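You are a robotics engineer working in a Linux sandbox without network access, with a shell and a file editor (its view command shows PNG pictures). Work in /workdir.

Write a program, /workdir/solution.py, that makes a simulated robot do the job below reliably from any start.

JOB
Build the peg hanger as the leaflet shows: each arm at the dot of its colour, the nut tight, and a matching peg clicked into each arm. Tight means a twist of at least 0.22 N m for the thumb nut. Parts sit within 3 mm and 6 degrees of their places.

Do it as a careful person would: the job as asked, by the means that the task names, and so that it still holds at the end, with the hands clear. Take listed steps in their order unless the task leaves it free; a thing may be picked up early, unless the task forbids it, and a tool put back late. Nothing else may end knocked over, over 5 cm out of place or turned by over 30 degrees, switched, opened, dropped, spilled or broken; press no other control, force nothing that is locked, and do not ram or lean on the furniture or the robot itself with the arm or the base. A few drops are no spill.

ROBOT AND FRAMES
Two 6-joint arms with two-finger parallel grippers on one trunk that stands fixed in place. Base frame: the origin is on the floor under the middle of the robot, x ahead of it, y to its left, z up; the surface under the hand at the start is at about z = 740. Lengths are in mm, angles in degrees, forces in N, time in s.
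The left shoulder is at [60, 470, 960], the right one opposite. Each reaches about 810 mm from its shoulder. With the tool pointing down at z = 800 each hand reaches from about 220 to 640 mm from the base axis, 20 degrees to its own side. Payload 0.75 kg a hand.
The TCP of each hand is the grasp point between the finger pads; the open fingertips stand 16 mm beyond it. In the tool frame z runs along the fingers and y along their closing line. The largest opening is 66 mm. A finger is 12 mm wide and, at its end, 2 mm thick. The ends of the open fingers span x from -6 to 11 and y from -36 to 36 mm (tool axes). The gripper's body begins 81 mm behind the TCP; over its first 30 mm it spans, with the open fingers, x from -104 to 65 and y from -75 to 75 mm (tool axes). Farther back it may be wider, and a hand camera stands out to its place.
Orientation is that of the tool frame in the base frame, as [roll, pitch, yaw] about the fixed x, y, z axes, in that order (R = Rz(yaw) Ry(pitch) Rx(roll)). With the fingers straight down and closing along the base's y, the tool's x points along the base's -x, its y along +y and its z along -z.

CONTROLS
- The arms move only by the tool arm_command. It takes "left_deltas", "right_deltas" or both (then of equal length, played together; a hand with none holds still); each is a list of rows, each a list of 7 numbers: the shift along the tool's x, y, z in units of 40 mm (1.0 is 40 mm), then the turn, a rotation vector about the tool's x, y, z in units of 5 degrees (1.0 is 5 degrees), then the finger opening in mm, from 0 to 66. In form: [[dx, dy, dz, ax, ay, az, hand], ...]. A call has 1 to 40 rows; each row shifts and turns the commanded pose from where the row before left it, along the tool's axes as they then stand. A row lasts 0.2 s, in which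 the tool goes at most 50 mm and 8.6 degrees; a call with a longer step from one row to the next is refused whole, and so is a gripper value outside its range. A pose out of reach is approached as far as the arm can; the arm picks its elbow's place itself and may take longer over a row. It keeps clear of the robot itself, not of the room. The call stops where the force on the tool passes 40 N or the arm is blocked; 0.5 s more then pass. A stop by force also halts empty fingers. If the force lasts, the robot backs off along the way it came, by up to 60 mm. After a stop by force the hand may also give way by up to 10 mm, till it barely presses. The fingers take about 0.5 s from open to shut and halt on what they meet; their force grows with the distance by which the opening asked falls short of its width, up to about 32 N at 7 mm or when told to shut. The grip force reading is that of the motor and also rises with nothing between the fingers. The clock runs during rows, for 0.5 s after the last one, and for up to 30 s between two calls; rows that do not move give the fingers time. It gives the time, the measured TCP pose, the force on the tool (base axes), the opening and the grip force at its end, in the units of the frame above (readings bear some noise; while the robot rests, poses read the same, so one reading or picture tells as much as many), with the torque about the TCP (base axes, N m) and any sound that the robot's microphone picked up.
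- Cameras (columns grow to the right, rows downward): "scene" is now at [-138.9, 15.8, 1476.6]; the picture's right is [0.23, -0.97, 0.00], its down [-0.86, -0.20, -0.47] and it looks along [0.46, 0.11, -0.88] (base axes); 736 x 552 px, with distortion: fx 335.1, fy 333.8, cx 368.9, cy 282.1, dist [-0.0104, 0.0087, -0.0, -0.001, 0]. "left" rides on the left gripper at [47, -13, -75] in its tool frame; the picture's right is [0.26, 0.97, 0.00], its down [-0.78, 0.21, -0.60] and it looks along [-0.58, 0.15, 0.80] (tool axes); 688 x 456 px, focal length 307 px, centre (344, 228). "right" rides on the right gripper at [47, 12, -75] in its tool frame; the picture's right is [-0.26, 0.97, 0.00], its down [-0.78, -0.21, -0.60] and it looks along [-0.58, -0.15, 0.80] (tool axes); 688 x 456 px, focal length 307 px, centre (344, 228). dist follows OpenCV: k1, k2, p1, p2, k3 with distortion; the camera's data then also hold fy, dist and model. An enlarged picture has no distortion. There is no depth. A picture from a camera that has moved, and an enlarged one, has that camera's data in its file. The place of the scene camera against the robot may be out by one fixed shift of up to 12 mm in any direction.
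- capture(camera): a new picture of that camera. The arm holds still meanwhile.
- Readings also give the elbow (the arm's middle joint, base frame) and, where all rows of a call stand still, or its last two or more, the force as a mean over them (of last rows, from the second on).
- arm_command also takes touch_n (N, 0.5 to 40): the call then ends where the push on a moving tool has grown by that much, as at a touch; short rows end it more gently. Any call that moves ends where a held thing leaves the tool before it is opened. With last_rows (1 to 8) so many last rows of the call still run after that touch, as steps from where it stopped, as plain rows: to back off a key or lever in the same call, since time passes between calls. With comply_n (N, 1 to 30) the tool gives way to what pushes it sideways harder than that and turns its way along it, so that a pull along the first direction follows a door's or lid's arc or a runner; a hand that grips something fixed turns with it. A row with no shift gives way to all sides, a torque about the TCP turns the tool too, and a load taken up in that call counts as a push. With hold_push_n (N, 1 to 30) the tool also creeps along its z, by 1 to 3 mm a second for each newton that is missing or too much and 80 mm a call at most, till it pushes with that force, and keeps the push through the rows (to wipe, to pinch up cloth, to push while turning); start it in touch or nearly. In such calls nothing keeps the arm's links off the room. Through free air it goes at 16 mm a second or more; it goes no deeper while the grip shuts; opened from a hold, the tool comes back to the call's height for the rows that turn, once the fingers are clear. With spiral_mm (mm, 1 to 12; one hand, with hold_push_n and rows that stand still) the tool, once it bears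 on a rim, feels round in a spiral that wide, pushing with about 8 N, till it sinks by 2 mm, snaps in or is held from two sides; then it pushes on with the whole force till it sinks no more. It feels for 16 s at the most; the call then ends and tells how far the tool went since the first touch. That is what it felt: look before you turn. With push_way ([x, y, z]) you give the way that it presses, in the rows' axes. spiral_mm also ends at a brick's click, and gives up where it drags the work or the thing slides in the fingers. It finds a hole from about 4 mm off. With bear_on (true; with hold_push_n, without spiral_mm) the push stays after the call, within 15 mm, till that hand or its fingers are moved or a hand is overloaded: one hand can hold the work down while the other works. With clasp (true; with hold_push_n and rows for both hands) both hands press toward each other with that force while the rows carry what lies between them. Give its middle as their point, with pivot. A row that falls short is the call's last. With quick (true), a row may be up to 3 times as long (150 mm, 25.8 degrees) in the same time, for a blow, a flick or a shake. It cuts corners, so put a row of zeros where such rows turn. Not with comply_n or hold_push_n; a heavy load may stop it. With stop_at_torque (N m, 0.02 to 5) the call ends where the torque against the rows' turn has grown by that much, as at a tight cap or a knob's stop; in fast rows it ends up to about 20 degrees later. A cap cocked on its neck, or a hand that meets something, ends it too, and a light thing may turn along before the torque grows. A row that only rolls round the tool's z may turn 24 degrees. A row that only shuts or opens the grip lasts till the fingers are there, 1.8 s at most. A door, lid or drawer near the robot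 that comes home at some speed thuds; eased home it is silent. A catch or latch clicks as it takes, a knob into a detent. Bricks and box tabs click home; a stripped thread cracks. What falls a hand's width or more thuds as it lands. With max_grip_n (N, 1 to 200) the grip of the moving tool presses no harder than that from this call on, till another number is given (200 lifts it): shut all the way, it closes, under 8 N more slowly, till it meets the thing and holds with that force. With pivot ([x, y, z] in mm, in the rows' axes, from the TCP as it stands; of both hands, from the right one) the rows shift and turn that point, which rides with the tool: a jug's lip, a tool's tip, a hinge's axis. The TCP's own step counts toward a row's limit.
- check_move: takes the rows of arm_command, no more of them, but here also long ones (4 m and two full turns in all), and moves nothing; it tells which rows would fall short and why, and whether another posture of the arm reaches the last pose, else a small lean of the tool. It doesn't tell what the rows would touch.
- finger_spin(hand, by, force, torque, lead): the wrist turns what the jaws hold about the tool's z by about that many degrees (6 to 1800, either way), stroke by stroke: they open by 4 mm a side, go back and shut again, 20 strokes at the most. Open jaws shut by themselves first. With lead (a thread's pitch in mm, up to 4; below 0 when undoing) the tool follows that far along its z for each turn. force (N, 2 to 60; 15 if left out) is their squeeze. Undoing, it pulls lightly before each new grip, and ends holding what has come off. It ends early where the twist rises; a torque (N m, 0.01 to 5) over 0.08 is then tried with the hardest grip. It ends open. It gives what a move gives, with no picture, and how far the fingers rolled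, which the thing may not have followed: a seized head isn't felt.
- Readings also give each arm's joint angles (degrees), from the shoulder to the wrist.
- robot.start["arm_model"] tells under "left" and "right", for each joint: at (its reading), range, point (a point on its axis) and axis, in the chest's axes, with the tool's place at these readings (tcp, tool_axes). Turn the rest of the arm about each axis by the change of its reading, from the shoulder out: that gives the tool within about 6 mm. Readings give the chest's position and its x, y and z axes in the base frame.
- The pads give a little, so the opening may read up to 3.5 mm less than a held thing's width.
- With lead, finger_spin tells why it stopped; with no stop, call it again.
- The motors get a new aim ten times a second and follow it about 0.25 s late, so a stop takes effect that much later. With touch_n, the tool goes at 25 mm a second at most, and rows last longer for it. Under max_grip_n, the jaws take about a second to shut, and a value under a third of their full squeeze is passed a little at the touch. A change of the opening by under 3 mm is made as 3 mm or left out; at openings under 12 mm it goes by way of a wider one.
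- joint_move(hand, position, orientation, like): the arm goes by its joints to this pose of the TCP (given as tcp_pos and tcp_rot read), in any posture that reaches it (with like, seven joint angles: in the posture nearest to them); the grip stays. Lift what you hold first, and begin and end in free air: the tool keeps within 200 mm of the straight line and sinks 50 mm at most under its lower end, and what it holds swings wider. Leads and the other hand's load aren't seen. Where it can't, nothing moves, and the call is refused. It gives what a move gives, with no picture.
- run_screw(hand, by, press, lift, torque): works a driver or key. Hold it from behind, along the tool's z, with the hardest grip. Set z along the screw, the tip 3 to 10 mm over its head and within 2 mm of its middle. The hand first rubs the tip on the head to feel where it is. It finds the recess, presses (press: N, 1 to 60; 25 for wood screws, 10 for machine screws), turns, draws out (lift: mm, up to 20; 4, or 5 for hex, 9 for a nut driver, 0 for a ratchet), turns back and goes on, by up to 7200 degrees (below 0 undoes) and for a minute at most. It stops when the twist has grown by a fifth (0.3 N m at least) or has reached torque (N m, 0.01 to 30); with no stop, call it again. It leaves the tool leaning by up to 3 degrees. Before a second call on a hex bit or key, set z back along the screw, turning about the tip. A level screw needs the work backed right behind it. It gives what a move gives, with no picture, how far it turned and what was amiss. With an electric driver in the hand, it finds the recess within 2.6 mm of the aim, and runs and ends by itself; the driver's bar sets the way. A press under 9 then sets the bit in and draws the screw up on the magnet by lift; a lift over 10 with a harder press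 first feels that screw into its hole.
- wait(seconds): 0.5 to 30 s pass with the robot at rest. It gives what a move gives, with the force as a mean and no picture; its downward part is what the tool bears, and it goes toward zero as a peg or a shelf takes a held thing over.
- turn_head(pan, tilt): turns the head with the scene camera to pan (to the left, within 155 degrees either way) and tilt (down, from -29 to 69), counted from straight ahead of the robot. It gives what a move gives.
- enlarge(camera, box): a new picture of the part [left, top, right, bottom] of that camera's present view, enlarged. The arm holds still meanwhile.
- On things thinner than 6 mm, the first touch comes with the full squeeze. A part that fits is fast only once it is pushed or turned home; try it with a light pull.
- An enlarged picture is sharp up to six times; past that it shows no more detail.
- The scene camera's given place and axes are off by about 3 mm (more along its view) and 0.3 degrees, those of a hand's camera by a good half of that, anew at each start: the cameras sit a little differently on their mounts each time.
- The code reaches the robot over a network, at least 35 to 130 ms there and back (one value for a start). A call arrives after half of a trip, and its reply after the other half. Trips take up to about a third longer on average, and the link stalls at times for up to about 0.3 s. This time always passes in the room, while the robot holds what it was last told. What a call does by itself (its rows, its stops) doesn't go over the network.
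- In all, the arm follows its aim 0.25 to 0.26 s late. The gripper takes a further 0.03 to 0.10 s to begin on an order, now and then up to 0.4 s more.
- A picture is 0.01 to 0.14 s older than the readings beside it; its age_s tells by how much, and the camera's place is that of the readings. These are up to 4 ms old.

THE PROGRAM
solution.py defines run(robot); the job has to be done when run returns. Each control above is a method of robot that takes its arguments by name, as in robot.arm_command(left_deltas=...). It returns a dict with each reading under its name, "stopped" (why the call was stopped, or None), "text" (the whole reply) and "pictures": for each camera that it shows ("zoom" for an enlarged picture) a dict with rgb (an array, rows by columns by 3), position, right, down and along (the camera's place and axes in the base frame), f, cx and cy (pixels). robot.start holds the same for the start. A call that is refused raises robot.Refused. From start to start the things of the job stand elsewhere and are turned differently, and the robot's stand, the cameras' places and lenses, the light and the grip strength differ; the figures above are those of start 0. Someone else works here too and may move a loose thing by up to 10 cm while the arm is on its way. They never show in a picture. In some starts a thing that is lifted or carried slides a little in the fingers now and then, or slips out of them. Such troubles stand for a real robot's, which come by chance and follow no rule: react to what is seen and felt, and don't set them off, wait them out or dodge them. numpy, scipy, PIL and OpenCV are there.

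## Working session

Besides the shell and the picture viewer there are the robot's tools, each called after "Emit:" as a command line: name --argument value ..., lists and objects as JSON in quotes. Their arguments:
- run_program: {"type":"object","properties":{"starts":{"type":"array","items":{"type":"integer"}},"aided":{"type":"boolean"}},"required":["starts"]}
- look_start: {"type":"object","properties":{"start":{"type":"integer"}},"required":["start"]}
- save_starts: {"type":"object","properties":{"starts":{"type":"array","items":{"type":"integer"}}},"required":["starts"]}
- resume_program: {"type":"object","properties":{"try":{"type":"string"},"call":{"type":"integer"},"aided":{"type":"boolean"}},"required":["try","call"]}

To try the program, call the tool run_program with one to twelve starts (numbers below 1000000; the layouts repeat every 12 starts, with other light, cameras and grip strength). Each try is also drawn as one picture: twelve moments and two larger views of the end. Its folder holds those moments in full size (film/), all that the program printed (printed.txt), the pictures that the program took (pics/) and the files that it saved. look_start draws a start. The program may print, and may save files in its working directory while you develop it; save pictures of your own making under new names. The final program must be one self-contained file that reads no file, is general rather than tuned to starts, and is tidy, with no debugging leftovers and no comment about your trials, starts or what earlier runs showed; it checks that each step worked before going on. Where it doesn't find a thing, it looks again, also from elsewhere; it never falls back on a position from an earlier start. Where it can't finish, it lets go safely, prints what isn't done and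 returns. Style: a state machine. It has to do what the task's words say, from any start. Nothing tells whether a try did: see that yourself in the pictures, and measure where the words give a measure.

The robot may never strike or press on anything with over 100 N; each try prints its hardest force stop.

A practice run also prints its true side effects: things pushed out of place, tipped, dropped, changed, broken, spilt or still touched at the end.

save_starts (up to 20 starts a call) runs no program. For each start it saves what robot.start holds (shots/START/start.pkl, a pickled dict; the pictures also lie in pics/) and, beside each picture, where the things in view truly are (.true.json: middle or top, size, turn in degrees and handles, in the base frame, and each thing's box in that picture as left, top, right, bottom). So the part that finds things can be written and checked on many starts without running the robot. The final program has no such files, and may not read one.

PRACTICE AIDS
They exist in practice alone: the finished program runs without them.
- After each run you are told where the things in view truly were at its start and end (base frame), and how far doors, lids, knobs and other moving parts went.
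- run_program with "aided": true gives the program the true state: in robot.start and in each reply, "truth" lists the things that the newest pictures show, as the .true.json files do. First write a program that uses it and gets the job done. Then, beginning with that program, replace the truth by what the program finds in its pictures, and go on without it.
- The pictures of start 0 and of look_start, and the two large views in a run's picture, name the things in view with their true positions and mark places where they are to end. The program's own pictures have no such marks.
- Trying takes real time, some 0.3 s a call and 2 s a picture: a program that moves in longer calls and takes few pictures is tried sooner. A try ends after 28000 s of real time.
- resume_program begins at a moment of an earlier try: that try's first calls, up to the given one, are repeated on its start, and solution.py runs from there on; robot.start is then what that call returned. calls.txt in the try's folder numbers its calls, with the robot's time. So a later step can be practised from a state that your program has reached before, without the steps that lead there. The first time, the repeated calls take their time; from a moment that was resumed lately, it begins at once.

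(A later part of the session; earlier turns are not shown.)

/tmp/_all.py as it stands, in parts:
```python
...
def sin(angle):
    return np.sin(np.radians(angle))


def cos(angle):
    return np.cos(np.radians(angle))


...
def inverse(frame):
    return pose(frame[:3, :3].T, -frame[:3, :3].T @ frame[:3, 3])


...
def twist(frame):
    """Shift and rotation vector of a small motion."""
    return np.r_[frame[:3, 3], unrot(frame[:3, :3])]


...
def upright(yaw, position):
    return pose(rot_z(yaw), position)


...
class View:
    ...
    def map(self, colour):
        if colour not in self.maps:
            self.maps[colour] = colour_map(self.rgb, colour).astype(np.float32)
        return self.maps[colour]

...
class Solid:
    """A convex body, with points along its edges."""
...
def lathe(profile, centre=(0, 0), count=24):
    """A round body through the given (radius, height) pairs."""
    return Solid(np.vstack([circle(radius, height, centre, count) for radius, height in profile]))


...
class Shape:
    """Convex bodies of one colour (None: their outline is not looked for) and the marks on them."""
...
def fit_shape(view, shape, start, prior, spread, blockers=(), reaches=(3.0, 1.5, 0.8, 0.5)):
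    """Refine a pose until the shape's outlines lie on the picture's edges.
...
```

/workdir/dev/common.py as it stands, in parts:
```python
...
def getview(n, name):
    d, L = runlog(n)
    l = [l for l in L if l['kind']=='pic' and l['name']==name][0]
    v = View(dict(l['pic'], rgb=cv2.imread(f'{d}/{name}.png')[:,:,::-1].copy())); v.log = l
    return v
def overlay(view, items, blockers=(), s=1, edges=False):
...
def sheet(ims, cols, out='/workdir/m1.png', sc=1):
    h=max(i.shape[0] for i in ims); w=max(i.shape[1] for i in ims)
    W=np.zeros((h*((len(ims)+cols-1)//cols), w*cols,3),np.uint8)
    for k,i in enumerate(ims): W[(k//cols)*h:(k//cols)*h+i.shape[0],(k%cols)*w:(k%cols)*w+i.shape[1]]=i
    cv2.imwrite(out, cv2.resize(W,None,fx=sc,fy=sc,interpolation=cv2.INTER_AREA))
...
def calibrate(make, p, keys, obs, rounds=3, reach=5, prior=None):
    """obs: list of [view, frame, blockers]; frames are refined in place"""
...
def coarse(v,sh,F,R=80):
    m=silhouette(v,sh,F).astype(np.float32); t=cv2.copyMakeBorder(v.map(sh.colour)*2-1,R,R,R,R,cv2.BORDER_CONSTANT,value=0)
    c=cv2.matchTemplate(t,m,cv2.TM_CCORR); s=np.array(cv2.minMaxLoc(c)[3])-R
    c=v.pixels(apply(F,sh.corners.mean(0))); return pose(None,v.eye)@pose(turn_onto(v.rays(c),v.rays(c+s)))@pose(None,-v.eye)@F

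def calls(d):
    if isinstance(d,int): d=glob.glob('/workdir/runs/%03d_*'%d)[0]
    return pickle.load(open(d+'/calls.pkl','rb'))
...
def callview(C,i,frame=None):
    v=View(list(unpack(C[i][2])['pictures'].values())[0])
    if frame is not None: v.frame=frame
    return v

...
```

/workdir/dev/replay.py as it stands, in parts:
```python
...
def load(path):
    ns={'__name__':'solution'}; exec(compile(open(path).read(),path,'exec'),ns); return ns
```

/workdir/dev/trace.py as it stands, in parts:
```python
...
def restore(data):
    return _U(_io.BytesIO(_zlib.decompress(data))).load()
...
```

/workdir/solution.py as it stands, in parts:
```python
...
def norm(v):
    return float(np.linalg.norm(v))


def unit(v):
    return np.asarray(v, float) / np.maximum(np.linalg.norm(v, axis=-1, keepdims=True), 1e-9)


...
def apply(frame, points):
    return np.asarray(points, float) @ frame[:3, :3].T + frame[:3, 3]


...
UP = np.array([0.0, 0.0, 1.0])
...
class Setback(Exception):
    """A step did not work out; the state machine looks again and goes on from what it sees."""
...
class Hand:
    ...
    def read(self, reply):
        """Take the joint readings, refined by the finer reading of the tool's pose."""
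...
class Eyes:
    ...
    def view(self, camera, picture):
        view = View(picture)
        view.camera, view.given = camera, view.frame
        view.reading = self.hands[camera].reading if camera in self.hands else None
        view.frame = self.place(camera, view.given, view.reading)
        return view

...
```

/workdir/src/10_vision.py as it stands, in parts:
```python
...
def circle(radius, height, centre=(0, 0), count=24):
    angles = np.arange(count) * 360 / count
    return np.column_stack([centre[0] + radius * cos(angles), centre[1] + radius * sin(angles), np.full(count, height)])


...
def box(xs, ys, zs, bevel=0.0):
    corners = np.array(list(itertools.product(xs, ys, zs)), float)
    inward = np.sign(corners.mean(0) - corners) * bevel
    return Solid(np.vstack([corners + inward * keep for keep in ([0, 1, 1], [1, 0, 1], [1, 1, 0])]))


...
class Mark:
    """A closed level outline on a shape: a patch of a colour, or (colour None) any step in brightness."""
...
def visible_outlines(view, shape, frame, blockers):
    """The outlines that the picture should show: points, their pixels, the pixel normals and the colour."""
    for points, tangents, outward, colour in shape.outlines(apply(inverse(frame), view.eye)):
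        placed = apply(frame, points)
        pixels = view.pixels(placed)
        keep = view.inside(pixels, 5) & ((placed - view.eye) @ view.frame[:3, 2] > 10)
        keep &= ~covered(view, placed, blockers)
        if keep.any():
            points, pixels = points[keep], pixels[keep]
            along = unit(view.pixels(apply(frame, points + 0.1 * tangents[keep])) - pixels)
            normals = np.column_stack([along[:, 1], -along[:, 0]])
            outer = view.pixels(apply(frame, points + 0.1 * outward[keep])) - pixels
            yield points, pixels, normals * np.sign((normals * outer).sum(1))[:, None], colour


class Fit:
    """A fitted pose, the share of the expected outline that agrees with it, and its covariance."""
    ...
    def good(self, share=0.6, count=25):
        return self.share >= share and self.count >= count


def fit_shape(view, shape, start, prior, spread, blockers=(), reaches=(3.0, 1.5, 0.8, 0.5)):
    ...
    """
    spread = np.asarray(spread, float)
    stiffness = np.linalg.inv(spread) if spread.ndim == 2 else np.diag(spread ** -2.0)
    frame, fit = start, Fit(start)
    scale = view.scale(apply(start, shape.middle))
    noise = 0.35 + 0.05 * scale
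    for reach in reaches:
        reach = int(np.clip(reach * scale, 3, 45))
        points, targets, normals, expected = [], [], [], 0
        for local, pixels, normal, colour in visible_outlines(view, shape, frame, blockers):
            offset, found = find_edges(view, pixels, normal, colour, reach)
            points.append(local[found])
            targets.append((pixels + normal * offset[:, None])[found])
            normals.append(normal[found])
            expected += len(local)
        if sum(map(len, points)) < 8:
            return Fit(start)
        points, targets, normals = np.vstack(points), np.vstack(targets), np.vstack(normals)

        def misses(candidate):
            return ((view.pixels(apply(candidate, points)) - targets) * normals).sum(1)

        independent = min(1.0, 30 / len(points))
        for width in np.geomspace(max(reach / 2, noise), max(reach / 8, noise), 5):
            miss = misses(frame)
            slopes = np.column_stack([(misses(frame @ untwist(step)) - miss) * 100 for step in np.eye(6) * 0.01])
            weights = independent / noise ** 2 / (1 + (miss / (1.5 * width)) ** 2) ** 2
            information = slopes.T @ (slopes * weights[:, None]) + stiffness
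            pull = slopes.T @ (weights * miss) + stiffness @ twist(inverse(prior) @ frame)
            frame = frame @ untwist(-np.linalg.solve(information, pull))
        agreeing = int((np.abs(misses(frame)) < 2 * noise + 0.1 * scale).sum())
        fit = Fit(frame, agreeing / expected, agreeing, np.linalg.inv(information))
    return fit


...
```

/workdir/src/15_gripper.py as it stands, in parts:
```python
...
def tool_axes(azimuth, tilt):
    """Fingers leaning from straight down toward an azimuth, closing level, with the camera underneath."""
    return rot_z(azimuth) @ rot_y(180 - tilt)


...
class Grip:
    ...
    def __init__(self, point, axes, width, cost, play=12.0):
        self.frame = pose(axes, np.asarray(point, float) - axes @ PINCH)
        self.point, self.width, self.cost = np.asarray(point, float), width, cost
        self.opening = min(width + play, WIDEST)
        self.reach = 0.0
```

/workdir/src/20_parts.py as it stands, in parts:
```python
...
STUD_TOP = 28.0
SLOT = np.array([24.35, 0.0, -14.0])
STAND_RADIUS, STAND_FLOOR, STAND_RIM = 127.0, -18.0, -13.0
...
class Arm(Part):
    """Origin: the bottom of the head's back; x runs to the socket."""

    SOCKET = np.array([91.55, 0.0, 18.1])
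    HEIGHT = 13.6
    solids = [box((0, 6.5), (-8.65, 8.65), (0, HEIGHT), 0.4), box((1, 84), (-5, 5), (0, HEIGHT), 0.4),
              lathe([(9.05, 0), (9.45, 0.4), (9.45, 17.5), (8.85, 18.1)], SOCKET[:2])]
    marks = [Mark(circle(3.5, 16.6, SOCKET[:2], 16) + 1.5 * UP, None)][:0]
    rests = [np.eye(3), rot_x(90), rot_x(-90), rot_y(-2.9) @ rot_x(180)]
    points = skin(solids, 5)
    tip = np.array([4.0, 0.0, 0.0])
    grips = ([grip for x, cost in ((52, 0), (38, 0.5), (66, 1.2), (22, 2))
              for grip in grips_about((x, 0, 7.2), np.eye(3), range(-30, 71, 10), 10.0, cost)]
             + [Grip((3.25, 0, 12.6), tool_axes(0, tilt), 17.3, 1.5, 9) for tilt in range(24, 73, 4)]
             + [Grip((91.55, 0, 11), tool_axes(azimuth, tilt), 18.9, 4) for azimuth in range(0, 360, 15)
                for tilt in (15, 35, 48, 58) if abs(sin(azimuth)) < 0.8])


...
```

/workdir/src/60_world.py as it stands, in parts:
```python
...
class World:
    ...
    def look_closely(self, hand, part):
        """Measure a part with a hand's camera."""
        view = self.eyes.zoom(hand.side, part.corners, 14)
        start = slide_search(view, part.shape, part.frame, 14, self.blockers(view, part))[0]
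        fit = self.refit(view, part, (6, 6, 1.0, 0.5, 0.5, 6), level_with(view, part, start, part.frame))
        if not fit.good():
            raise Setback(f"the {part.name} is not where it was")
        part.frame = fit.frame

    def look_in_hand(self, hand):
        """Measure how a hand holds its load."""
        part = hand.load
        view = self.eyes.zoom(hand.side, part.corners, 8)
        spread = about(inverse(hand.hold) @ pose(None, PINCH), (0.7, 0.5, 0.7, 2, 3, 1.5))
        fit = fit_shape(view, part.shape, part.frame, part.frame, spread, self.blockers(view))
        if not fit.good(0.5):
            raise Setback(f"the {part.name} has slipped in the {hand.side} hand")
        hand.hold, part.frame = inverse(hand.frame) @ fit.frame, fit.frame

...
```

```bash
cd /workdir && cat dev/mk.sh dev/rec.py dev/trace.py dev/t1.py dev/show.py dev/common.py dev/cal_arm2.py dev/v17.py; cat runs/011_start0/printed.txt
```

```text
#!/bin/sh
# usage: mk.sh [extra files in dev/]  -> development solution.py with the recorder
cd /workdir; (cat src/[0-9]*.py; for f in "$@"; do cat dev/$f; done; cat dev/rec.py) > solution.py; python3 -m py_compile solution.py

# ---- development recorder
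import pickle as _pickle, time as _time
np.set_printoptions(precision=2, suppress=True, linewidth=200)
LOG = []
class Recorder:
    def __init__(s, robot):
        s.r = robot; s.Refused = robot.Refused; s.start = robot.start; s.calls = [('start', {}, s.pack(robot.start))]; s.t = 0
    def pack(s, rep):
        rep = dict(rep)
        if rep.get('pictures'):
            rep['pictures'] = {k: dict(p, rgb=cv2.imencode('.png', np.ascontiguousarray(p['rgb']))[1]) for k, p in rep['pictures'].items()}
        return rep
    def __getattr__(s, name):
        def call(**kw):
            try: rep = getattr(s.r, name)(**kw)
            except s.r.Refused as e:
                s.calls.append((name, kw, 'REFUSED ' + str(e))); raise
            s.calls.append((name, kw, s.pack(rep))); s.t = rep.get('time_s', s.t)
            return rep
        return call
def note(*a):
    print('[%d %.0fs]' % (len(REC.calls) - 1, REC.t), *[x.round(2) if isinstance(x, np.ndarray) else round(float(x), 2) if isinstance(x, (float, np.floating)) else x for x in a])
_run = run
def run(robot):
    global REC
    if type(robot).__name__ in ('Replay', 'Fake'):
        REC = robot
        return _run(robot)
    REC = Recorder(robot); t0 = _time.time()
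    try: _run(REC)
    finally:
        _pickle.dump(REC.calls, open('calls.pkl', 'wb')); _pickle.dump(LOG, open('log.pkl', 'wb'))
        print('real time', round(_time.time() - t0))

# ---- development tracing and snapshots
import io as _io, base64 as _b64, zlib as _zlib, pickle as _pickle, os as _os
VERBOSE = 1
def _wrap(cls, name, after):
    old = getattr(cls, name)
    def new(self, *a, **k):
        before = self.angles.copy() if cls is Hand else None
        out = old(self, *a, **k); after(self, out, before, *a, **k); return out
    new.__name__ = name; setattr(cls, name, new)
def _nudged(H, out, before, goal, point, touching=False):
    if VERBOSE: note('   nudge' + '!' * touching, -H.miss(goal, point), 'dq', H.angles - before, 'way', H.way.round().astype(int), 'bias', H.bias, 'Fz', H.force[2])
_wrap(Hand, 'nudge', _nudged)
_wrap(Hand, 'follow', lambda H, out, b, path, rest=0: VERBOSE and note('   follow', len(path), -H.miss(H.links.forward(path[-1]), PINCH), 'bias', H.bias))
_wrap(Hand, 'press', lambda H, out, b, point, forces: note('   press', forces, out, H.miss(H.links.forward(b), point) * -1, H.force, H.reply.get('sound'), [l for l in H.reply['text'].split('\n') if 'sound' in l or 'click' in l]))
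_wrap(Hand, 'set_fingers', lambda H, out, b, opening, **k: note('   fingers', opening, H.width, H.miss(H.links.forward(b), PINCH) * -1))
_fit_shape = fit_shape
def fit_shape(view, shape, start, prior, spread, blockers=(), reaches=(3.0, 1.5, 0.8, 0.5)):
    f = _fit_shape(view, shape, start, prior, spread, blockers, reaches)
    if len(reaches) > 3:
        note('   fit', view.camera, shape.colour, f.share, f.count, twist(inverse(prior) @ f.frame), 'sd', np.sqrt(np.diag(f.covariance)) if f.count else None)
        LOG.append(dict(kind='fit', call=len(REC.calls) - 1, cam=view.frame, colour=shape.colour, n=len(shape.corners), prior=prior, frame=f.frame, share=f.share))
    return f
def _desc(h):
    T = h.tool; q = h.hand.links.solve(T)
    return '%s(%d,%d az%d t%d%s b%d)' % (h.hand.side[0].upper(), h.grip.point[0], h.grip.point[2], bearing(T[:3, 2]), angle_between(T[:3, 2], -UP), '^' if T[2, 0] > 0.01 else '', q[2] - 11.2)
_KINDS = (Arm, Peg, Disc, Nut)
class _P(_pickle.Pickler):
    def persistent_id(s, o):
        if o is REC: return ('robot',)
        if isinstance(o, type) and globals().get(o.__name__) is o and o.__module__ == __name__: return ('cls', o.__name__)
        if isinstance(o, Gripper): return ('gripper', 'right' if o.palm.solids[0].corners[:, 1].mean() > 0 else 'left')
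        if isinstance(o, Grip):
            for k in _KINDS:
                for i, g in enumerate(k.grips):
                    if g is o: return ('grip', k.__name__, i)
        if isinstance(o, Shape):
            for (k, c), sh in Part.shapes.items():
                if sh is o: return ('shape', k.__name__, c)
        if isinstance(o, np.ndarray) and o.size > 100000: return ('none',)
class _U(_pickle.Unpickler):
    def persistent_load(s, p):
        g = globals()
        if p[0] == 'robot': return REC
        if p[0] == 'cls': return g[p[1]]
        if p[0] == 'gripper': return Gripper(p[1])
        if p[0] == 'grip': return g[p[1]].grips[p[2]]
        if p[0] == 'shape': return g[p[1]](p[2]).shape
def snapshot(job):
    b = _io.BytesIO(); _P(b).dump(job); return _zlib.compress(b.getvalue())
def restore(data):
    return _U(_io.BytesIO(_zlib.decompress(data))).load()
STOP = lambda job, name: False
def _state(name):
    old = getattr(Job, name)
    def new(self):
        if type(REC).__name__ == 'Recorder':
            LOG.append(dict(kind='state', name=name, call=len(REC.calls) - 1, data=snapshot(self)))
        note('==', name, *([self.part.name, round(heading(self.seat.frame))] + [_desc(h) for h in self.holds] if name == 'take' else []))
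        if STOP(self, name): return None
        return old(self)
    new.__name__ = name; setattr(Job, name, new)
for _n in 'calibrate choose take set_down hand_over fit check recover tighten push_home search finish'.split():
    if hasattr(Job, _n): _state(_n)
STOP = lambda job, name: name=='choose' and all(s.done for s in job.world.seats[:8])
# usage: show.py run [call ...]  -> overlays of the logged fits
from common import *
d=glob.glob('/workdir/runs/'+sys.argv[1]+'*')[0]; C=calls(d); L=pickle.load(open(d+'/log.pkl','rb'))
ims=[]
for c in map(int,sys.argv[2:]):
    fs=[l for l in L if l['kind']=='fit' and l['call']==c]
    v=callview(C,c,fs[0]['cam'] if fs else None); items=[]
    if fs:
        best={}
        for f in fs:
            key=(f['colour'],f['n'],tuple((f['frame'][:2,3]/25).round()))
            if key not in best or f['share']>best[key]['share']: best[key]=f
        for f in best.values():
            for k in (Arm,Peg,Disc,Nut):
                if f['colour'] and len(k(f['colour']).shape.corners)==f['n']: items.append((k(f['colour']).shape,f['frame']))
    im=overlay(v,items); cv2.putText(im,str(c),(5,22),0,.7,(0,0,255),2); ims.append(cv2.resize(im,(688,round(im.shape[0]*688/im.shape[1]))))
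sheet(ims,2 if len(ims)<5 else 3,sc=1 if len(ims)<5 else .75)
import glob, pickle, os, sys, json
_src = ''.join(open(f).read() for f in sorted(glob.glob('/workdir/src/[0-9]*.py')))
open('/tmp/_all.py','w').write(_src)
exec(compile(_src, '/tmp/_all.py', 'exec'))
np.set_printoptions(precision=2, suppress=True, linewidth=170)
def runlog(n):
    d = glob.glob('/workdir/runs/%03d_*'%n)[0] if isinstance(n,int) else n
    return d, pickle.load(open(d+'/log.pkl','rb'))
def getview(n, name):
    d, L = runlog(n)
    l = [l for l in L if l['kind']=='pic' and l['name']==name][0]
    v = View(dict(l['pic'], rgb=cv2.imread(f'{d}/{name}.png')[:,:,::-1].copy())); v.log = l
    return v
def overlay(view, items, blockers=(), s=1, edges=False):
    im = cv2.resize(view.rgb.astype(np.uint8)[:,:,::-1].copy(), None, fx=s, fy=s, interpolation=cv2.INTER_CUBIC)
    for shape, frame in items:
        if edges or (not shape.colour and not shape.marks):
            E = np.vstack([so.edges for so in shape.solids]); eye = apply(inverse(frame), view.eye)
            sight = unit(eye-E[:,0]); ok = ~shape.hides(eye, E[:,0]+0.3*unit(E[:,2]+E[:,3]))
            ok &= (apply(frame,E[:,0])-view.eye)@view.frame[:3,2]>5
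            for p in view.pixels(apply(frame,E[ok,0])):
                if np.abs(p).max()<5000: cv2.circle(im, tuple(int(x) for x in ((p+.5)*s-.5)*16), 12, (0,0,255), -1, cv2.LINE_AA, 4)
        for pts, px, n, c in visible_outlines(view, shape, frame, blockers):
            for p in px: cv2.circle(im, tuple(int(x) for x in ((p+.5)*s-.5)*16), 14, (255,0,255), -1, cv2.LINE_AA, 4)
    return im
def sheet(ims, cols, out='/workdir/m1.png', sc=1):
    h=max(i.shape[0] for i in ims); w=max(i.shape[1] for i in ims)
    W=np.zeros((h*((len(ims)+cols-1)//cols), w*cols,3),np.uint8)
    for k,i in enumerate(ims): W[(k//cols)*h:(k//cols)*h+i.shape[0],(k%cols)*w:(k%cols)*w+i.shape[1]]=i
    cv2.imwrite(out, cv2.resize(W,None,fx=sc,fy=sc,interpolation=cv2.INTER_AREA))
from scipy.optimize import least_squares
from scipy.spatial import cKDTree
def calibrate(make, p, keys, obs, rounds=3, reach=5, prior=None):
    """obs: list of [view, frame, blockers]; frames are refined in place"""
    for it in range(rounds):
        sh=make(p); data=[]
        for v,F,bl in obs:
            pts=[]
            for _,px,n,c in visible_outlines(v,sh,F,bl):
                o,ok=find_edges(v,px,n,c,reach); pts.append(np.c_[(px+n*o[:,None]),n*4][ok])
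            data.append(np.vstack(pts))
        cache={}
        def one(sh,i,d):
            v,F,bl=obs[i]; F=F@untwist(d)
            M=np.vstack([np.c_[px,n*4] for _,px,n,c in visible_outlines(v,sh,F,[])])
            j=cKDTree(M).query(data[i])[1]
            return ((data[i][:,:2]-M[j,:2])*M[j,2:]/4).sum(1)
        x=np.array([p[k] for k in keys]); D=np.zeros((len(obs),6))
        for gn in range(2):
            sh=make(dict(p,**dict(zip(keys,x)))); r0=[one(sh,i,D[i]) for i in range(len(obs))]; r=np.concatenate(r0)
            J=np.zeros((len(r),len(keys)+6*len(obs)))
            for a,k in enumerate(keys):
                x2=x.copy(); x2[a]+=.05; s2=make(dict(p,**dict(zip(keys,x2))))
                J[:,a]=(np.concatenate([one(s2,i,D[i]) for i in range(len(obs))])-r)/.05
            o=0
            for i in range(len(obs)):
                for a in range(6):
                    d=D[i].copy(); d[a]+=.03; J[o:o+len(r0[i]),len(keys)+6*i+a]=(one(sh,i,d)-r0[i])/.03
                o+=len(r0[i])
            w=1/(1+(r/1.0)**2); w[np.abs(J).max(1)>40]=0
            A=J.T@(J*w[:,None])+np.eye(J.shape[1])*2; s=-np.linalg.solve(A,J.T@(w*r))
            x+=s[:len(keys)]; D+=s[len(keys):].reshape(-1,6)
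        p.update(zip(keys,x))
        for i in range(len(obs)): obs[i][1]=obs[i][1]@untwist(D[i])
        print('rms',np.sqrt(np.median(r**2)).round(2),{k:round(float(p[k]),2) for k in keys})
    print('sd',np.sqrt(np.diag(np.linalg.inv(A)))[:len(keys)]*.5)
def silhouette(v,sh,F,s=1):
    im=np.zeros((int(v.height*s),int(v.width*s)),np.uint8)
    for so in sh.solids:
        cv2.fillConvexPoly(im,cv2.convexHull((v.pixels(apply(F,so.corners))*s).round().astype(np.int32)),1)
    return im
def coarse(v,sh,F,R=80):
    m=silhouette(v,sh,F).astype(np.float32); t=cv2.copyMakeBorder(v.map(sh.colour)*2-1,R,R,R,R,cv2.BORDER_CONSTANT,value=0)
    c=cv2.matchTemplate(t,m,cv2.TM_CCORR); s=np.array(cv2.minMaxLoc(c)[3])-R
    c=v.pixels(apply(F,sh.corners.mean(0))); return pose(None,v.eye)@pose(turn_onto(v.rays(c),v.rays(c+s)))@pose(None,-v.eye)@F

def calls(d):
    if isinstance(d,int): d=glob.glob('/workdir/runs/%03d_*'%d)[0]
    return pickle.load(open(d+'/calls.pkl','rb'))
def unpack(rep):
    rep=dict(rep)
    if rep.get('pictures'): rep['pictures']={k:dict(p,rgb=cv2.imdecode(p['rgb'],1)) for k,p in rep['pictures'].items()}
    return rep
def callview(C,i,frame=None):
    v=View(list(unpack(C[i][2])['pictures'].values())[0])
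    if frame is not None: v.frame=frame
    return v

def snap(d,name=None,index=-1,call=None):
    """(namespace, job) restored from a state snapshot of a run"""
    from replay import Replay, load
    d=glob.glob('/workdir/runs/'+d+'*')[0]; L=[l for l in pickle.load(open(d+'/log.pkl','rb')) if l['kind']=='state' and (name is None or l['name']==name) and (call is None or l['call']<=call)]
    ns=load('/workdir/solution.py'); R=Replay(d); ns['REC']=R; l=L[index]; R.calls=[0]*(l['call']+1)
    return ns, ns['restore'](l['data']), l
from common import *
def arm(p,c):
    b=p['bb']; bar=Solid([(x,s*y,z) for x in(1,84) for s in(1,-1) for y,z in((p['w']-b,0),(p['w'],b),(p['w'],p['hb']-b),(p['w']-b,p['hb']))])
    return Shape([box((0,p['tt']),(-p['tw'],p['tw']),(0,p['h']),p['bev']),bar,
      lathe([(p['R']-.5,0),(p['R'],.5),(p['R'],p['H']-p['rb']),(p['R']-p['rb'],p['H'])],(101-p['R'],0),32)],c)
p=dict(R=9.45,tt=6.5,tw=8.65,H=18.1,h=13.6,hb=13.6,w=5,bev=.5,rb=.6,bb=.9)
F0=upright(-4,[460-50.5*cos(-4),314-50.5*sin(-4),740]); obs=[]; sh=arm(p,'blue')
for n in ['arm1_z','arm2_z','arm3_z','arm4_z']:
    v=getview(5,n); G=coarse(v,sh,F0); f=fit_shape(v,sh,G,G,[10,10,10,3,3,3],reaches=(4,2,1,.5)); obs.append([v,f.frame,[]])
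d='../runs/011_start0'; C=calls(d); L=pickle.load(open(d+'/log.pkl','rb'))
for c in (31,37):
    l=[l for l in L if l['kind']=='fit' and l['call']==c][0]; v=callview(C,c,l['cam']); v.maps['blue']=v.map('green'); obs.append([v,l['frame'],[]])
F1=[o[1] for o in obs]
calibrate(lambda p:arm(p,'blue'),p,['R','tt','tw','H','h','hb','w'],obs,rounds=4,reach=6)
for (v,F,_),G in zip(obs,F1): print(twist(inverse(G)@F))
ims=[overlay(v,[(arm(p,'blue'),F)]) for v,F,_ in obs]
sheet(ims,3,sc=.8)
import time
from common import *
from replay import Replay
def desc(h):
    T=h.tool; q=h.hand.links.solve(T)
    return '%s(%d,%d az%d t%d%s b%d c%.1f)'%(h.hand.side[0].upper(),h.grip.point[0],h.grip.point[2],bearing(T[:3,2]),angle_between(T[:3,2],-UP),'^' if T[2,0]>0.01 else '',q[2]-11.2,h.cost)
for k in map(int,sys.argv[1:]):
    d=f'../runs/010_start{k}'; C=calls(d); s=callview(C,4); v=callview(C,5); R=Replay(d)
    hands={x:Hand(R,x) for x in('left','right')}
    HUB,cols=find_hub(v); sh=hub_shape(cols); HUB=fit_shape(v,sh,HUB,HUB,[15,15,.1,.3,.3,5]).frame
    stand=(stand_shape(),HUB); leaf=find_leaflet(s,HUB,[stand])
    ground=lambda p: HUB_TOP+STAND_FLOOR if norm((p-HUB[:3,3])[:2])<105 else TABLE
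    truth=[x for i in (6,7) for x in C[i][2]['truth']]; found=[]
    for i in (6,7):
        found+=find_parts(callview(C,i),ground,[stand,(sh,HUB)],[p.item for p in found]+[(Shape([lathe([(46,-18),(46,0)])]),HUB),leaf])
    off=np.median([min((np.array(x['centre'])-p.middle for x in truth),key=norm) for p in found],0)*[1,1,0]
    HUB=upright(heading(HUB),HUB[:3,3]+off); stand=(stand[0],HUB)
    yaw=[x['yaw'] for x in truth if 'peg' in x['name']][0]
    for p in found:
        p.frame=shifted(p.frame,off)
        if isinstance(p,Peg): p.frame=upright(yaw,[*p.frame[:2,3],760])
    print('layout',k%12,HUB[:2,3].round())
    for seat in seats_on(HUB,cols):
        t=time.time(); plans=[]
        for p in [p for p in found if type(p) is seat.kind and p.colour==seat.colour and not hasattr(p,'used')]:
            room=Room([stand,(sh,HUB),leaf]+[o.item for o in found if o is not p])
            plans.append((*Planner(hands,room,p).plan(*seat.goals()),p))
        c,h,p=min(plans,key=lambda x:x[0]); p.used=1; p.frame=seat.frame
        print('  %-10s %4d %.1f %.1fs'%(p.name,heading(seat.frame),c,time.time()-t),' '.join(map(desc,h or [])), ('yaw%d'%wrap(heading(h[-1].frame)-heading(seat.frame))) if h and seat.kind is Peg else '', h[1].frame[:3,3].round() if h and len(h)>2 else '')
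[0 0s] == calibrate
[5 5s]    fit scene None 0.97 112 [-0.75 -0.07  0.76 -0.28  0.18 -0.14] sd [2.84 0.26 2.91 0.45 0.46 0.32]
[6 9s]    follow 9 [-0.56  0.94 -2.89  0.42  0.03 -0.07] bias [-0.08 -0.12 -0.31  0.09  0.12 -0.13]
[7 9s]    fit left None 0.97 113 [-1.84  1.55  1.97  0.56 -0.48 -0.72] sd [0.64 0.49 0.72 0.33 0.33 0.25]
[8 11s]    follow 7 [-2.78 -0.75 -0.61  0.09  0.36 -0.17] bias [-0.21  0.11 -0.13 -0.58 -0.11  0.43]
[9 11s]    fit left None 0.99 113 [-1.87  0.4   1.62 -0.24  0.   -0.3 ] sd [0.4  0.08 0.24 0.16 0.17 0.18]
[10 15s]    follow 10 [-0.97  0.94 -1.01 -0.06  0.36  0.12] bias [ 0.07  0.07 -0.19 -0.62 -0.01  0.37]
[11 15s]    fit left None 0.99 112 [-0.85  0.54  0.88  0.1   0.06  0.02] sd [0.28 0.29 0.27 0.19 0.19 0.18]
[12 18s]    follow 13 [-0.33  1.88  0.51  0.1   0.09  0.23] bias [ 0.1   0.   -0.12  0.34  0.   -0.42]
[13 18s]    fit left None 0.99 113 [-0.41  0.23  0.18  0.03  0.07 -0.05] sd [0.28 0.2  0.3  0.22 0.22 0.16]
[14 22s]    follow 10 [-1.06  1.59 -0.97  0.07 -0.22  0.06] bias [ 0.03  0.27 -0.7  -0.37  0.47  0.61]
[15 22s]    fit left None 1.0 114 [-0.11  0.24  0.1   0.07  0.05 -0.03] sd [0.16 0.37 0.23 0.17 0.16 0.18]
[16 25s]    follow 11 [-0.2  -0.56 -2.98  0.05  0.71 -0.16] bias [-0.17 -0.57 -0.04  0.06 -0.08 -0.03]
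[17 28s]    follow 11 [-1.39  1.47 -1.45  0.13 -0.06 -0.14] bias [-0.26 -0.02 -0.3   0.    0.45 -0.5 ]
[18 28s]    fit right None 0.97 112 [-2.24 -1.67  3.31 -3.61  0.8   0.04] sd [0.55 0.47 0.66 0.3  0.3  0.23]
[19 31s]    follow 6 [-0.42  0.03  0.64 -0.11 -0.28 -0.1 ] bias [-0.13  0.24 -0.3   0.29  0.36 -0.17]
[20 31s]    fit right None 1.0 113 [ 0.09 -0.23  0.29 -0.39  0.45  0.16] sd [0.15 0.42 0.25 0.17 0.16 0.19]
[21 34s]    follow 10 [ 0.04 -1.37 -2.2  -0.25 -0.17  0.06] bias [ 0.03 -0.   -0.37  0.15  0.3   0.2 ]
[22 34s]    fit right None 0.99 115 [-0.16 -0.18  0.26 -0.14  0.21  0.1 ] sd [0.29 0.23 0.31 0.22 0.22 0.17]
[23 38s]    follow 13 [-0.58 -1.52  0.01 -0.04  0.26 -0.21] bias [ 0.06  0.    0.   -0.23  0.   -0.  ]
[24 38s]    fit right None 0.98 113 [-0.09  0.01 -0.03 -0.03 -0.03  0.06] sd [0.27 0.32 0.29 0.19 0.19 0.18]
[25 41s]    follow 10 [-0.3  -0.27  1.09  0.06  0.17 -0.1 ] bias [ 0.02  0.13  0.05 -0.32 -0.18  0.18]
[26 41s]    fit right None 0.99 114 [-0.36  0.18  0.22  0.08 -0.01  0.17] sd [0.38 0.12 0.24 0.17 0.18 0.19]
[27 46s]    follow 14 [-0.95 -0.66 -2.44 -0.18  0.49  0.18] bias [ 0.1  -0.24 -0.19  0.06 -0.06  0.3 ]
[29 46s] == choose
[29 46s] == take green arm 0 L(3,12 az-71 t44 b52) L(3,12 az0 t43 b52)
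[30 53s]    follow 13 [-2.8   2.22 -1.42  0.59  0.22  0.06] bias [ 0.    0.48 -0.54  0.5   0.34 -0.07]
[31 53s]    fit left green 0.7 125 [ 5.75 -0.11 -2.46  0.33  0.03 -0.14] sd [0.53 0.12 0.44 0.33 0.17 0.07]
[32 55s]    follow 4 [-0.55  0.56  1.95  0.16 -0.49 -0.19] bias [ 0.    0.53 -0.68 -0.14  0.32  0.68]
[33 56s]    nudge [-0.35  0.53 -1.22  0.08  0.39  0.48] dq [ 0.02  1.26 -0.74  0.08 -0.19  0.71] way [ 0  1 -1  1 -1  1] bias [ 0.    0.48 -0.75  0.04  0.46  0.03] Fz 4.8
[34 57s]    nudge [ 0.82 -0.29  0.63  0.02 -0.27 -0.08] dq [ 0.01  0.5  -0.43  0.4  -0.07 -1.13] way [ 0  1 -1  1 -1 -1] bias [ 0.    0.47 -0.65 -0.05  0.54  0.29] Fz 4.1
[35 58s]    fingers 0 15.9 [ 0.87 -0.39 -0.09 -0.01 -0.06 -0.07]
[35 58s] == fit
[36 63s]    follow 20 [-0.76  1.72 -0.5  -0.2   0.33  0.03] bias [ 0.01  0.38 -0.67 -0.32  0.34  0.01]
[37 63s]    fit left green 0.47 57 [ 1.02  0.08 -0.79  2.72  0.25 -1.08] sd [0.43 0.08 0.22 0.43 0.11 0.07]
Setback: the green arm has slipped in the left hand
[37 63s] == recover
real time 108
```

View /workdir/start0/pics/000_scene.png

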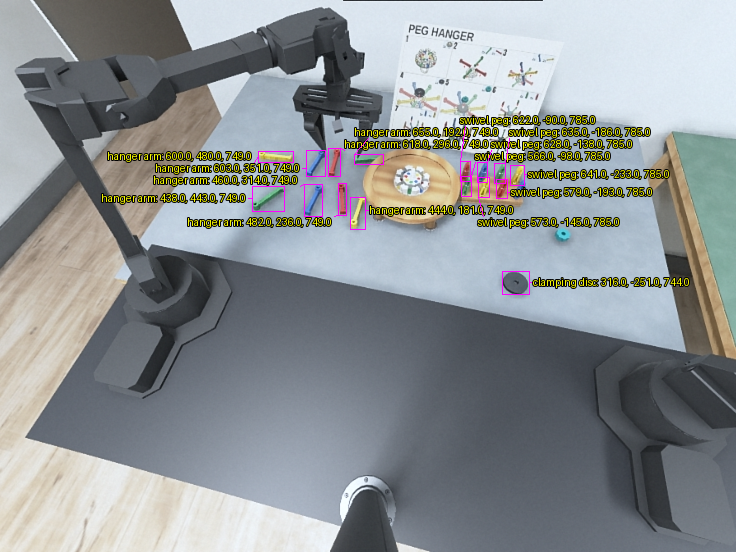

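```bash
cd /workdir/dev && cat > cal_arm3.py <<'E'
from common import *
def prism(xs,ys,h,b):
    c=np.array(list(itertools.product(xs,ys)),float); i=np.sign(c.mean(0)-c)*b
    return Solid([(*p,z) for P,z in((c+i,0),(c,b),(c,h-b),(c+i,h)) for p in P])
def arm(p,c):
    return Shape([prism((0,p['tt']),(-p['tw'],p['tw']),p['h'],p['bev']),prism((1,86),(-p['w'],p['w']),p['h'],p['bev']),
      lathe([(p['R']-p['rb'],0),(p['R'],p['rb']),(p['R'],p['H']-p['rb']),(p['R']-p['rb'],p['H'])],(101-p['R'],0),32)],c)
p=dict(R=9.45,tt=6.5,tw=8.65,H=18.1,h=13.8,w=5,bev=.9,rb=.7)
F0=upright(-4,[460-50.5*cos(-4),314-50.5*sin(-4),740]); obs=[]; sh=arm(p,'blue')
for n in ['arm1_z','arm2_z','arm3_z','arm4_z']:
    v=getview(5,n); G=coarse(v,sh,F0); f=fit_shape(v,sh,G,G,[10,10,10,3,3,3],reaches=(4,2,1,.5)); obs.append([v,f.frame,[]])
d='../runs/011_start0'; C=calls(d); L=pickle.load(open(d+'/log.pkl','rb'))
for c in (31,37):
    l=[l for l in L if l['kind']=='fit' and l['call']==c][0]; v=callview(C,c,l['cam']); v.maps['blue']=v.map('green'); obs.append([v,l['frame'],[]])
F1=[o[1] for o in obs]
calibrate(lambda p:arm(p,'blue'),p,['R','tt','tw','H','h','w'],obs,rounds=4,reach=6)
for (v,F,_),G in zip(obs,F1): print(twist(inverse(G)@F))
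ims=[overlay(v,[(arm(p,'blue'),F)]) for v,F,_ in obs]
sheet(ims,3,sc=.8)
E
python3 cal_arm3.py; cat replay.py
```

```text
rms 0.2 {'R': 9.44, 'tt': 6.32, 'tw': 8.52, 'H': 18.59, 'h': 13.98, 'w': 4.97}
rms 0.17 {'R': 9.43, 'tt': 6.28, 'tw': 8.51, 'H': 18.65, 'h': 14.01, 'w': 4.96}
rms 0.17 {'R': 9.43, 'tt': 6.29, 'tw': 8.5, 'H': 18.64, 'h': 14.01, 'w': 4.95}
rms 0.17 {'R': 9.43, 'tt': 6.29, 'tw': 8.5, 'H': 18.64, 'h': 14.01, 'w': 4.95}
sd [0.01 0.04 0.01 0.06 0.05 0.01]
[ 0.01 -0.07 -0.25  0.12  0.16 -0.01]
[-0.33  0.09  0.32  0.    0.41 -0.05]
[-0.02  0.01 -0.16  0.31  0.25 -0.02]
[ 0.02  0.07 -0.23 -0.05  0.14 -0.01]
[ 0.1   0.08 -0.4  -0.36  0.08 -0.06]
[ 1.35  0.14 -0.68 -2.04 -0.03 -0.23]
from common import *
class Done(BaseException): pass
class Replay:
    class Refused(Exception): pass
    def __init__(s,d,stop=None):
        s.C=calls(d); s.start=unpack(s.C[0][2]); s.calls=[0]; s.t=0; s.stop=stop or len(s.C)
    def __getattr__(s,name):
        def call(**kw):
            i=len(s.calls)
            if i>=s.stop: raise Done()
            n,k,rep=s.C[i]; s.calls.append(0)
            if n!=name: print('DIVERGED at',i,n,name); raise Done()
            if isinstance(rep,str): raise s.Refused(rep)
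            s.t=rep.get('time_s',s.t); return unpack(rep)
        return call
def load(path):
    ns={'__name__':'solution'}; exec(compile(open(path).read(),path,'exec'),ns); return ns
```

View /workdir/m1.png

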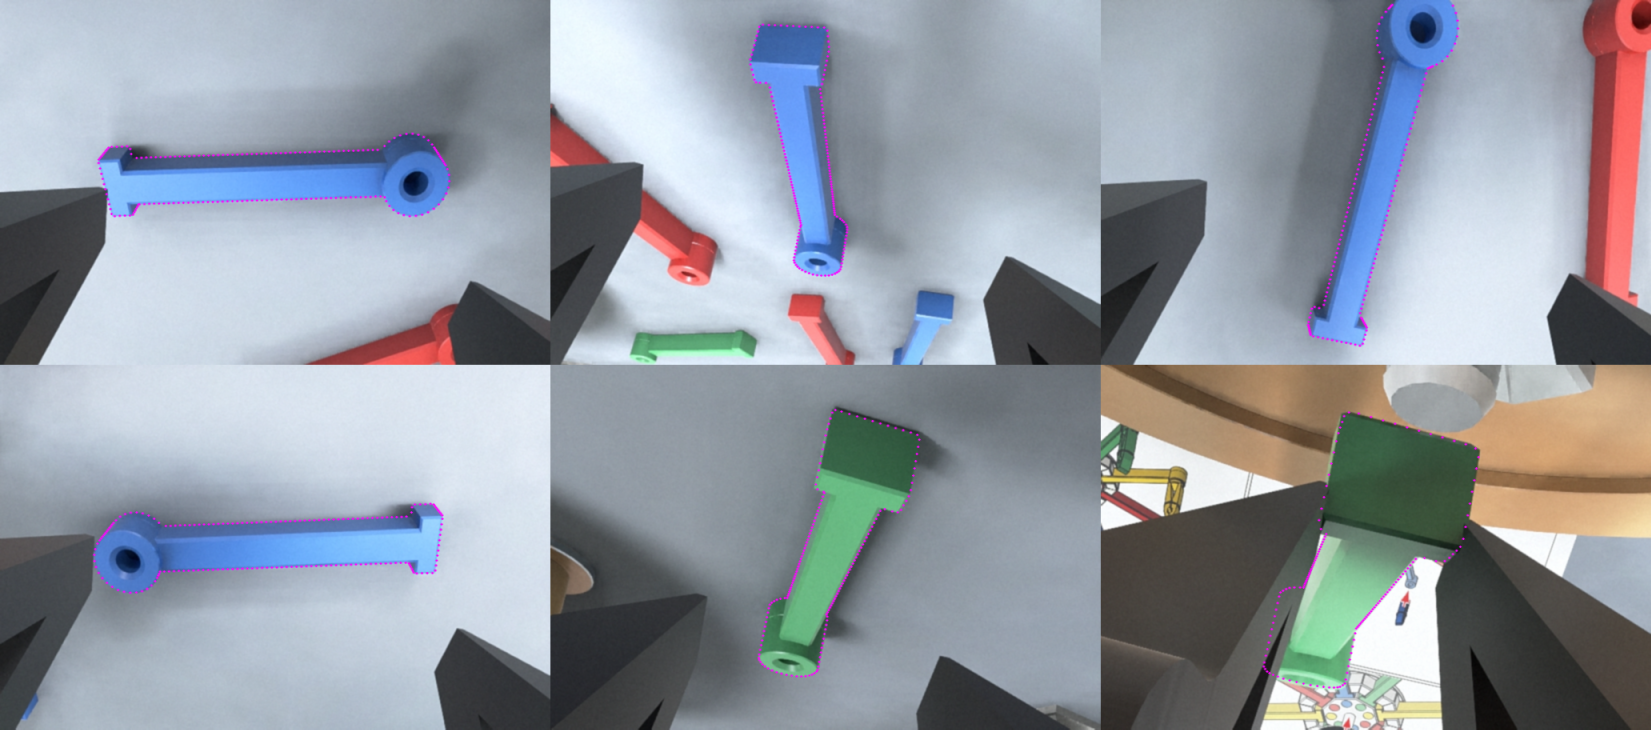

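```bash
cd /workdir && python3 - <<'E'
import re
def sub(f,a,b):
    s=open(f).read(); assert s.count(a)==1,(f,a,s.count(a)); open(f,'w').write(s.replace(a,b))
f='src/10_vision.py'
sub(f,'''    corners = np.array(list(itertools.product(xs, ys, zs)), float)
    inward = np.sign(corners.mean(0) - corners) * bevel
    return Solid(np.vstack([corners + inward * keep for keep in ([0, 1, 1], [1, 0, 1], [1, 1, 0])]))''',
'''    """A box whose top and bottom edges are bevelled."""
    corners = np.array(list(itertools.product(xs, ys, zs)), float)
    inward = np.sign(corners.mean(0) - corners) * bevel
    return Solid(np.vstack([corners + inward * keep for keep in ([0, 0, 1], [1, 1, 0])]))''')
sub(f,'''points, their pixels, the pixel normals and the colour."""''','''points, their pixels, pixel normals and lengths, and the colour."""''')
sub(f,'''            along = unit(view.pixels(apply(frame, points + 0.1 * tangents[keep])) - pixels)
            normals = np.column_stack([along[:, 1], -along[:, 0]])
''','''            along = view.pixels(apply(frame, points + 0.1 * tangents[keep])) - pixels
            normals = unit(np.column_stack([along[:, 1], -along[:, 0]]))
''')
sub(f,'''            yield points, pixels, normals * np.sign((normals * outer).sum(1))[:, None], colour''',
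'''            normals *= np.sign((normals * outer).sum(1))[:, None]
            yield points, pixels, normals, np.linalg.norm(along, axis=1), colour''')
sub(f,'''        points, targets, normals, expected = [], [], [], 0
        for local, pixels, normal, colour in visible_outlines(view, shape, frame, blockers):''','''        points, targets, normals, lengths, expected = [], [], [], [], 0
        for local, pixels, normal, length, colour in visible_outlines(view, shape, frame, blockers):''')
sub(f,'''            expected += len(local)
''','''            lengths.append(length[found])
            expected += length.sum()
''')
sub(f,'''        points, targets, normals = np.vstack(points), np.vstack(targets), np.vstack(normals)
''','''        points, targets, normals, lengths = map(np.concatenate, (points, targets, normals, lengths))
''')
sub(f,'''        independent = min(1.0, 30 / len(points))
''','''        independent = min(len(points), 30) * lengths / lengths.sum()
''')
sub(f,'''        agreeing = int((np.abs(misses(frame)) < 2 * noise + 0.1 * scale).sum())
        fit = Fit(frame, agreeing / expected, agreeing, np.linalg.inv(information))''','''        agreeing = np.abs(misses(frame)) < 2 * noise + 0.1 * scale
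        fit = Fit(frame, lengths[agreeing].sum() / expected, int(agreeing.sum()), np.linalg.inv(information))''')
f='src/20_parts.py'
sub(f,'''    SOCKET = np.array([91.55, 0.0, 18.1])
    HEIGHT = 13.6
    solids = [box((0, 6.5), (-8.65, 8.65), (0, HEIGHT), 0.4), box((1, 84), (-5, 5), (0, HEIGHT), 0.4),
              lathe([(9.05, 0), (9.45, 0.4), (9.45, 17.5), (8.85, 18.1)], SOCKET[:2])]
    marks = [Mark(circle(3.5, 16.6, SOCKET[:2], 16) + 1.5 * UP, None)][:0]
''','''    SOCKET = np.array([91.55, 0.0, 18.6])
    HEIGHT = 14.0
    solids = [box((0, 6.3), (-8.5, 8.5), (0, HEIGHT), 0.9), box((1, 86), (-4.96, 4.96), (0, HEIGHT), 0.9),
              lathe([(8.75, 0), (9.45, 0.7), (9.45, 17.9), (8.75, 18.6)], SOCKET[:2])]
    marks = []
''')
sub(f,"tool_axes(0, tilt), 17.3, 1.5, 9)","tool_axes(0, tilt), 17.0, 1.5, 9)")
sub(f,"SLOT = np.array([24.35, 0.0, -14.0])","SLOT = np.array([24.45, 0.0, -14.0])")
f='src/60_world.py'
sub(f,"(6, 6, 1.0, 0.5, 0.5, 6)","(6, 6, 2.5, 0.7, 0.7, 6)")
sub(f,"if not fit.good(0.5):\n            raise Setback(f\"the {part.name} has slipped","if not fit.good(0.35):\n            raise Setback(f\"the {part.name} has slipped")
sub('src/15_gripper.py',"        self.reach = 0.0\n","")
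sub('dev/common.py',"for pts, px, n, c in visible_outlines(view","for pts, px, n, _l, c in visible_outlines(view")
sub('dev/common.py',"for _,px,n,c in visible_outlines(v,sh,F,bl)","for _,px,n,_l,c in visible_outlines(v,sh,F,bl)")
sub('dev/common.py',"for _,px,n,c in visible_outlines(v,sh,F,[])","for _,px,n,_l,c in visible_outlines(v,sh,F,[])")
E
cat > dev/mkres.py <<'E'
# usage: mkres.py RUN CALL [state override] [extra dev files...] -> solution.py that resumes from the snapshot at that call
import sys,glob,pickle,base64,subprocess
run,call=sys.argv[1],int(sys.argv[2]); state=sys.argv[3] if len(sys.argv)>3 else '-'
d=glob.glob('/workdir/runs/'+run+'*')[0]
L=[l for l in pickle.load(open(d+'/log.pkl','rb')) if l['kind']=='state' and l['call']==call]
l=([x for x in L if x['name']==state] or L)[0]
open('/workdir/dev/_res.py','w').write('''
def run(robot):
    job = restore(_b64.b64decode(%r))
    for h in job.hands.values(): h.read(robot.start)
    globals().get('PATCH', lambda job: 0)(job)
    job.run(getattr(job, %r))
''' % (base64.b64encode(l['data']).decode(), l['name'] if state=='-' else state))
subprocess.run(['/workdir/dev/mk.sh','trace.py',*sys.argv[4:],'_res.py'])
print(d.split('/')[-1],call,l['name'])
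E
dev/mk.sh trace.py t1.py; python3 -c "
import pickle
s=pickle.load(open('/workdir/shots/0/start.pkl','rb'))
for j in s['arm_model']['left']['joints'] if 'joints' in s['arm_model']['left'] else s['arm_model']['left']: print(j)
"
```

```text
at
range
point
axis
slides
tcp
tool_axes
```

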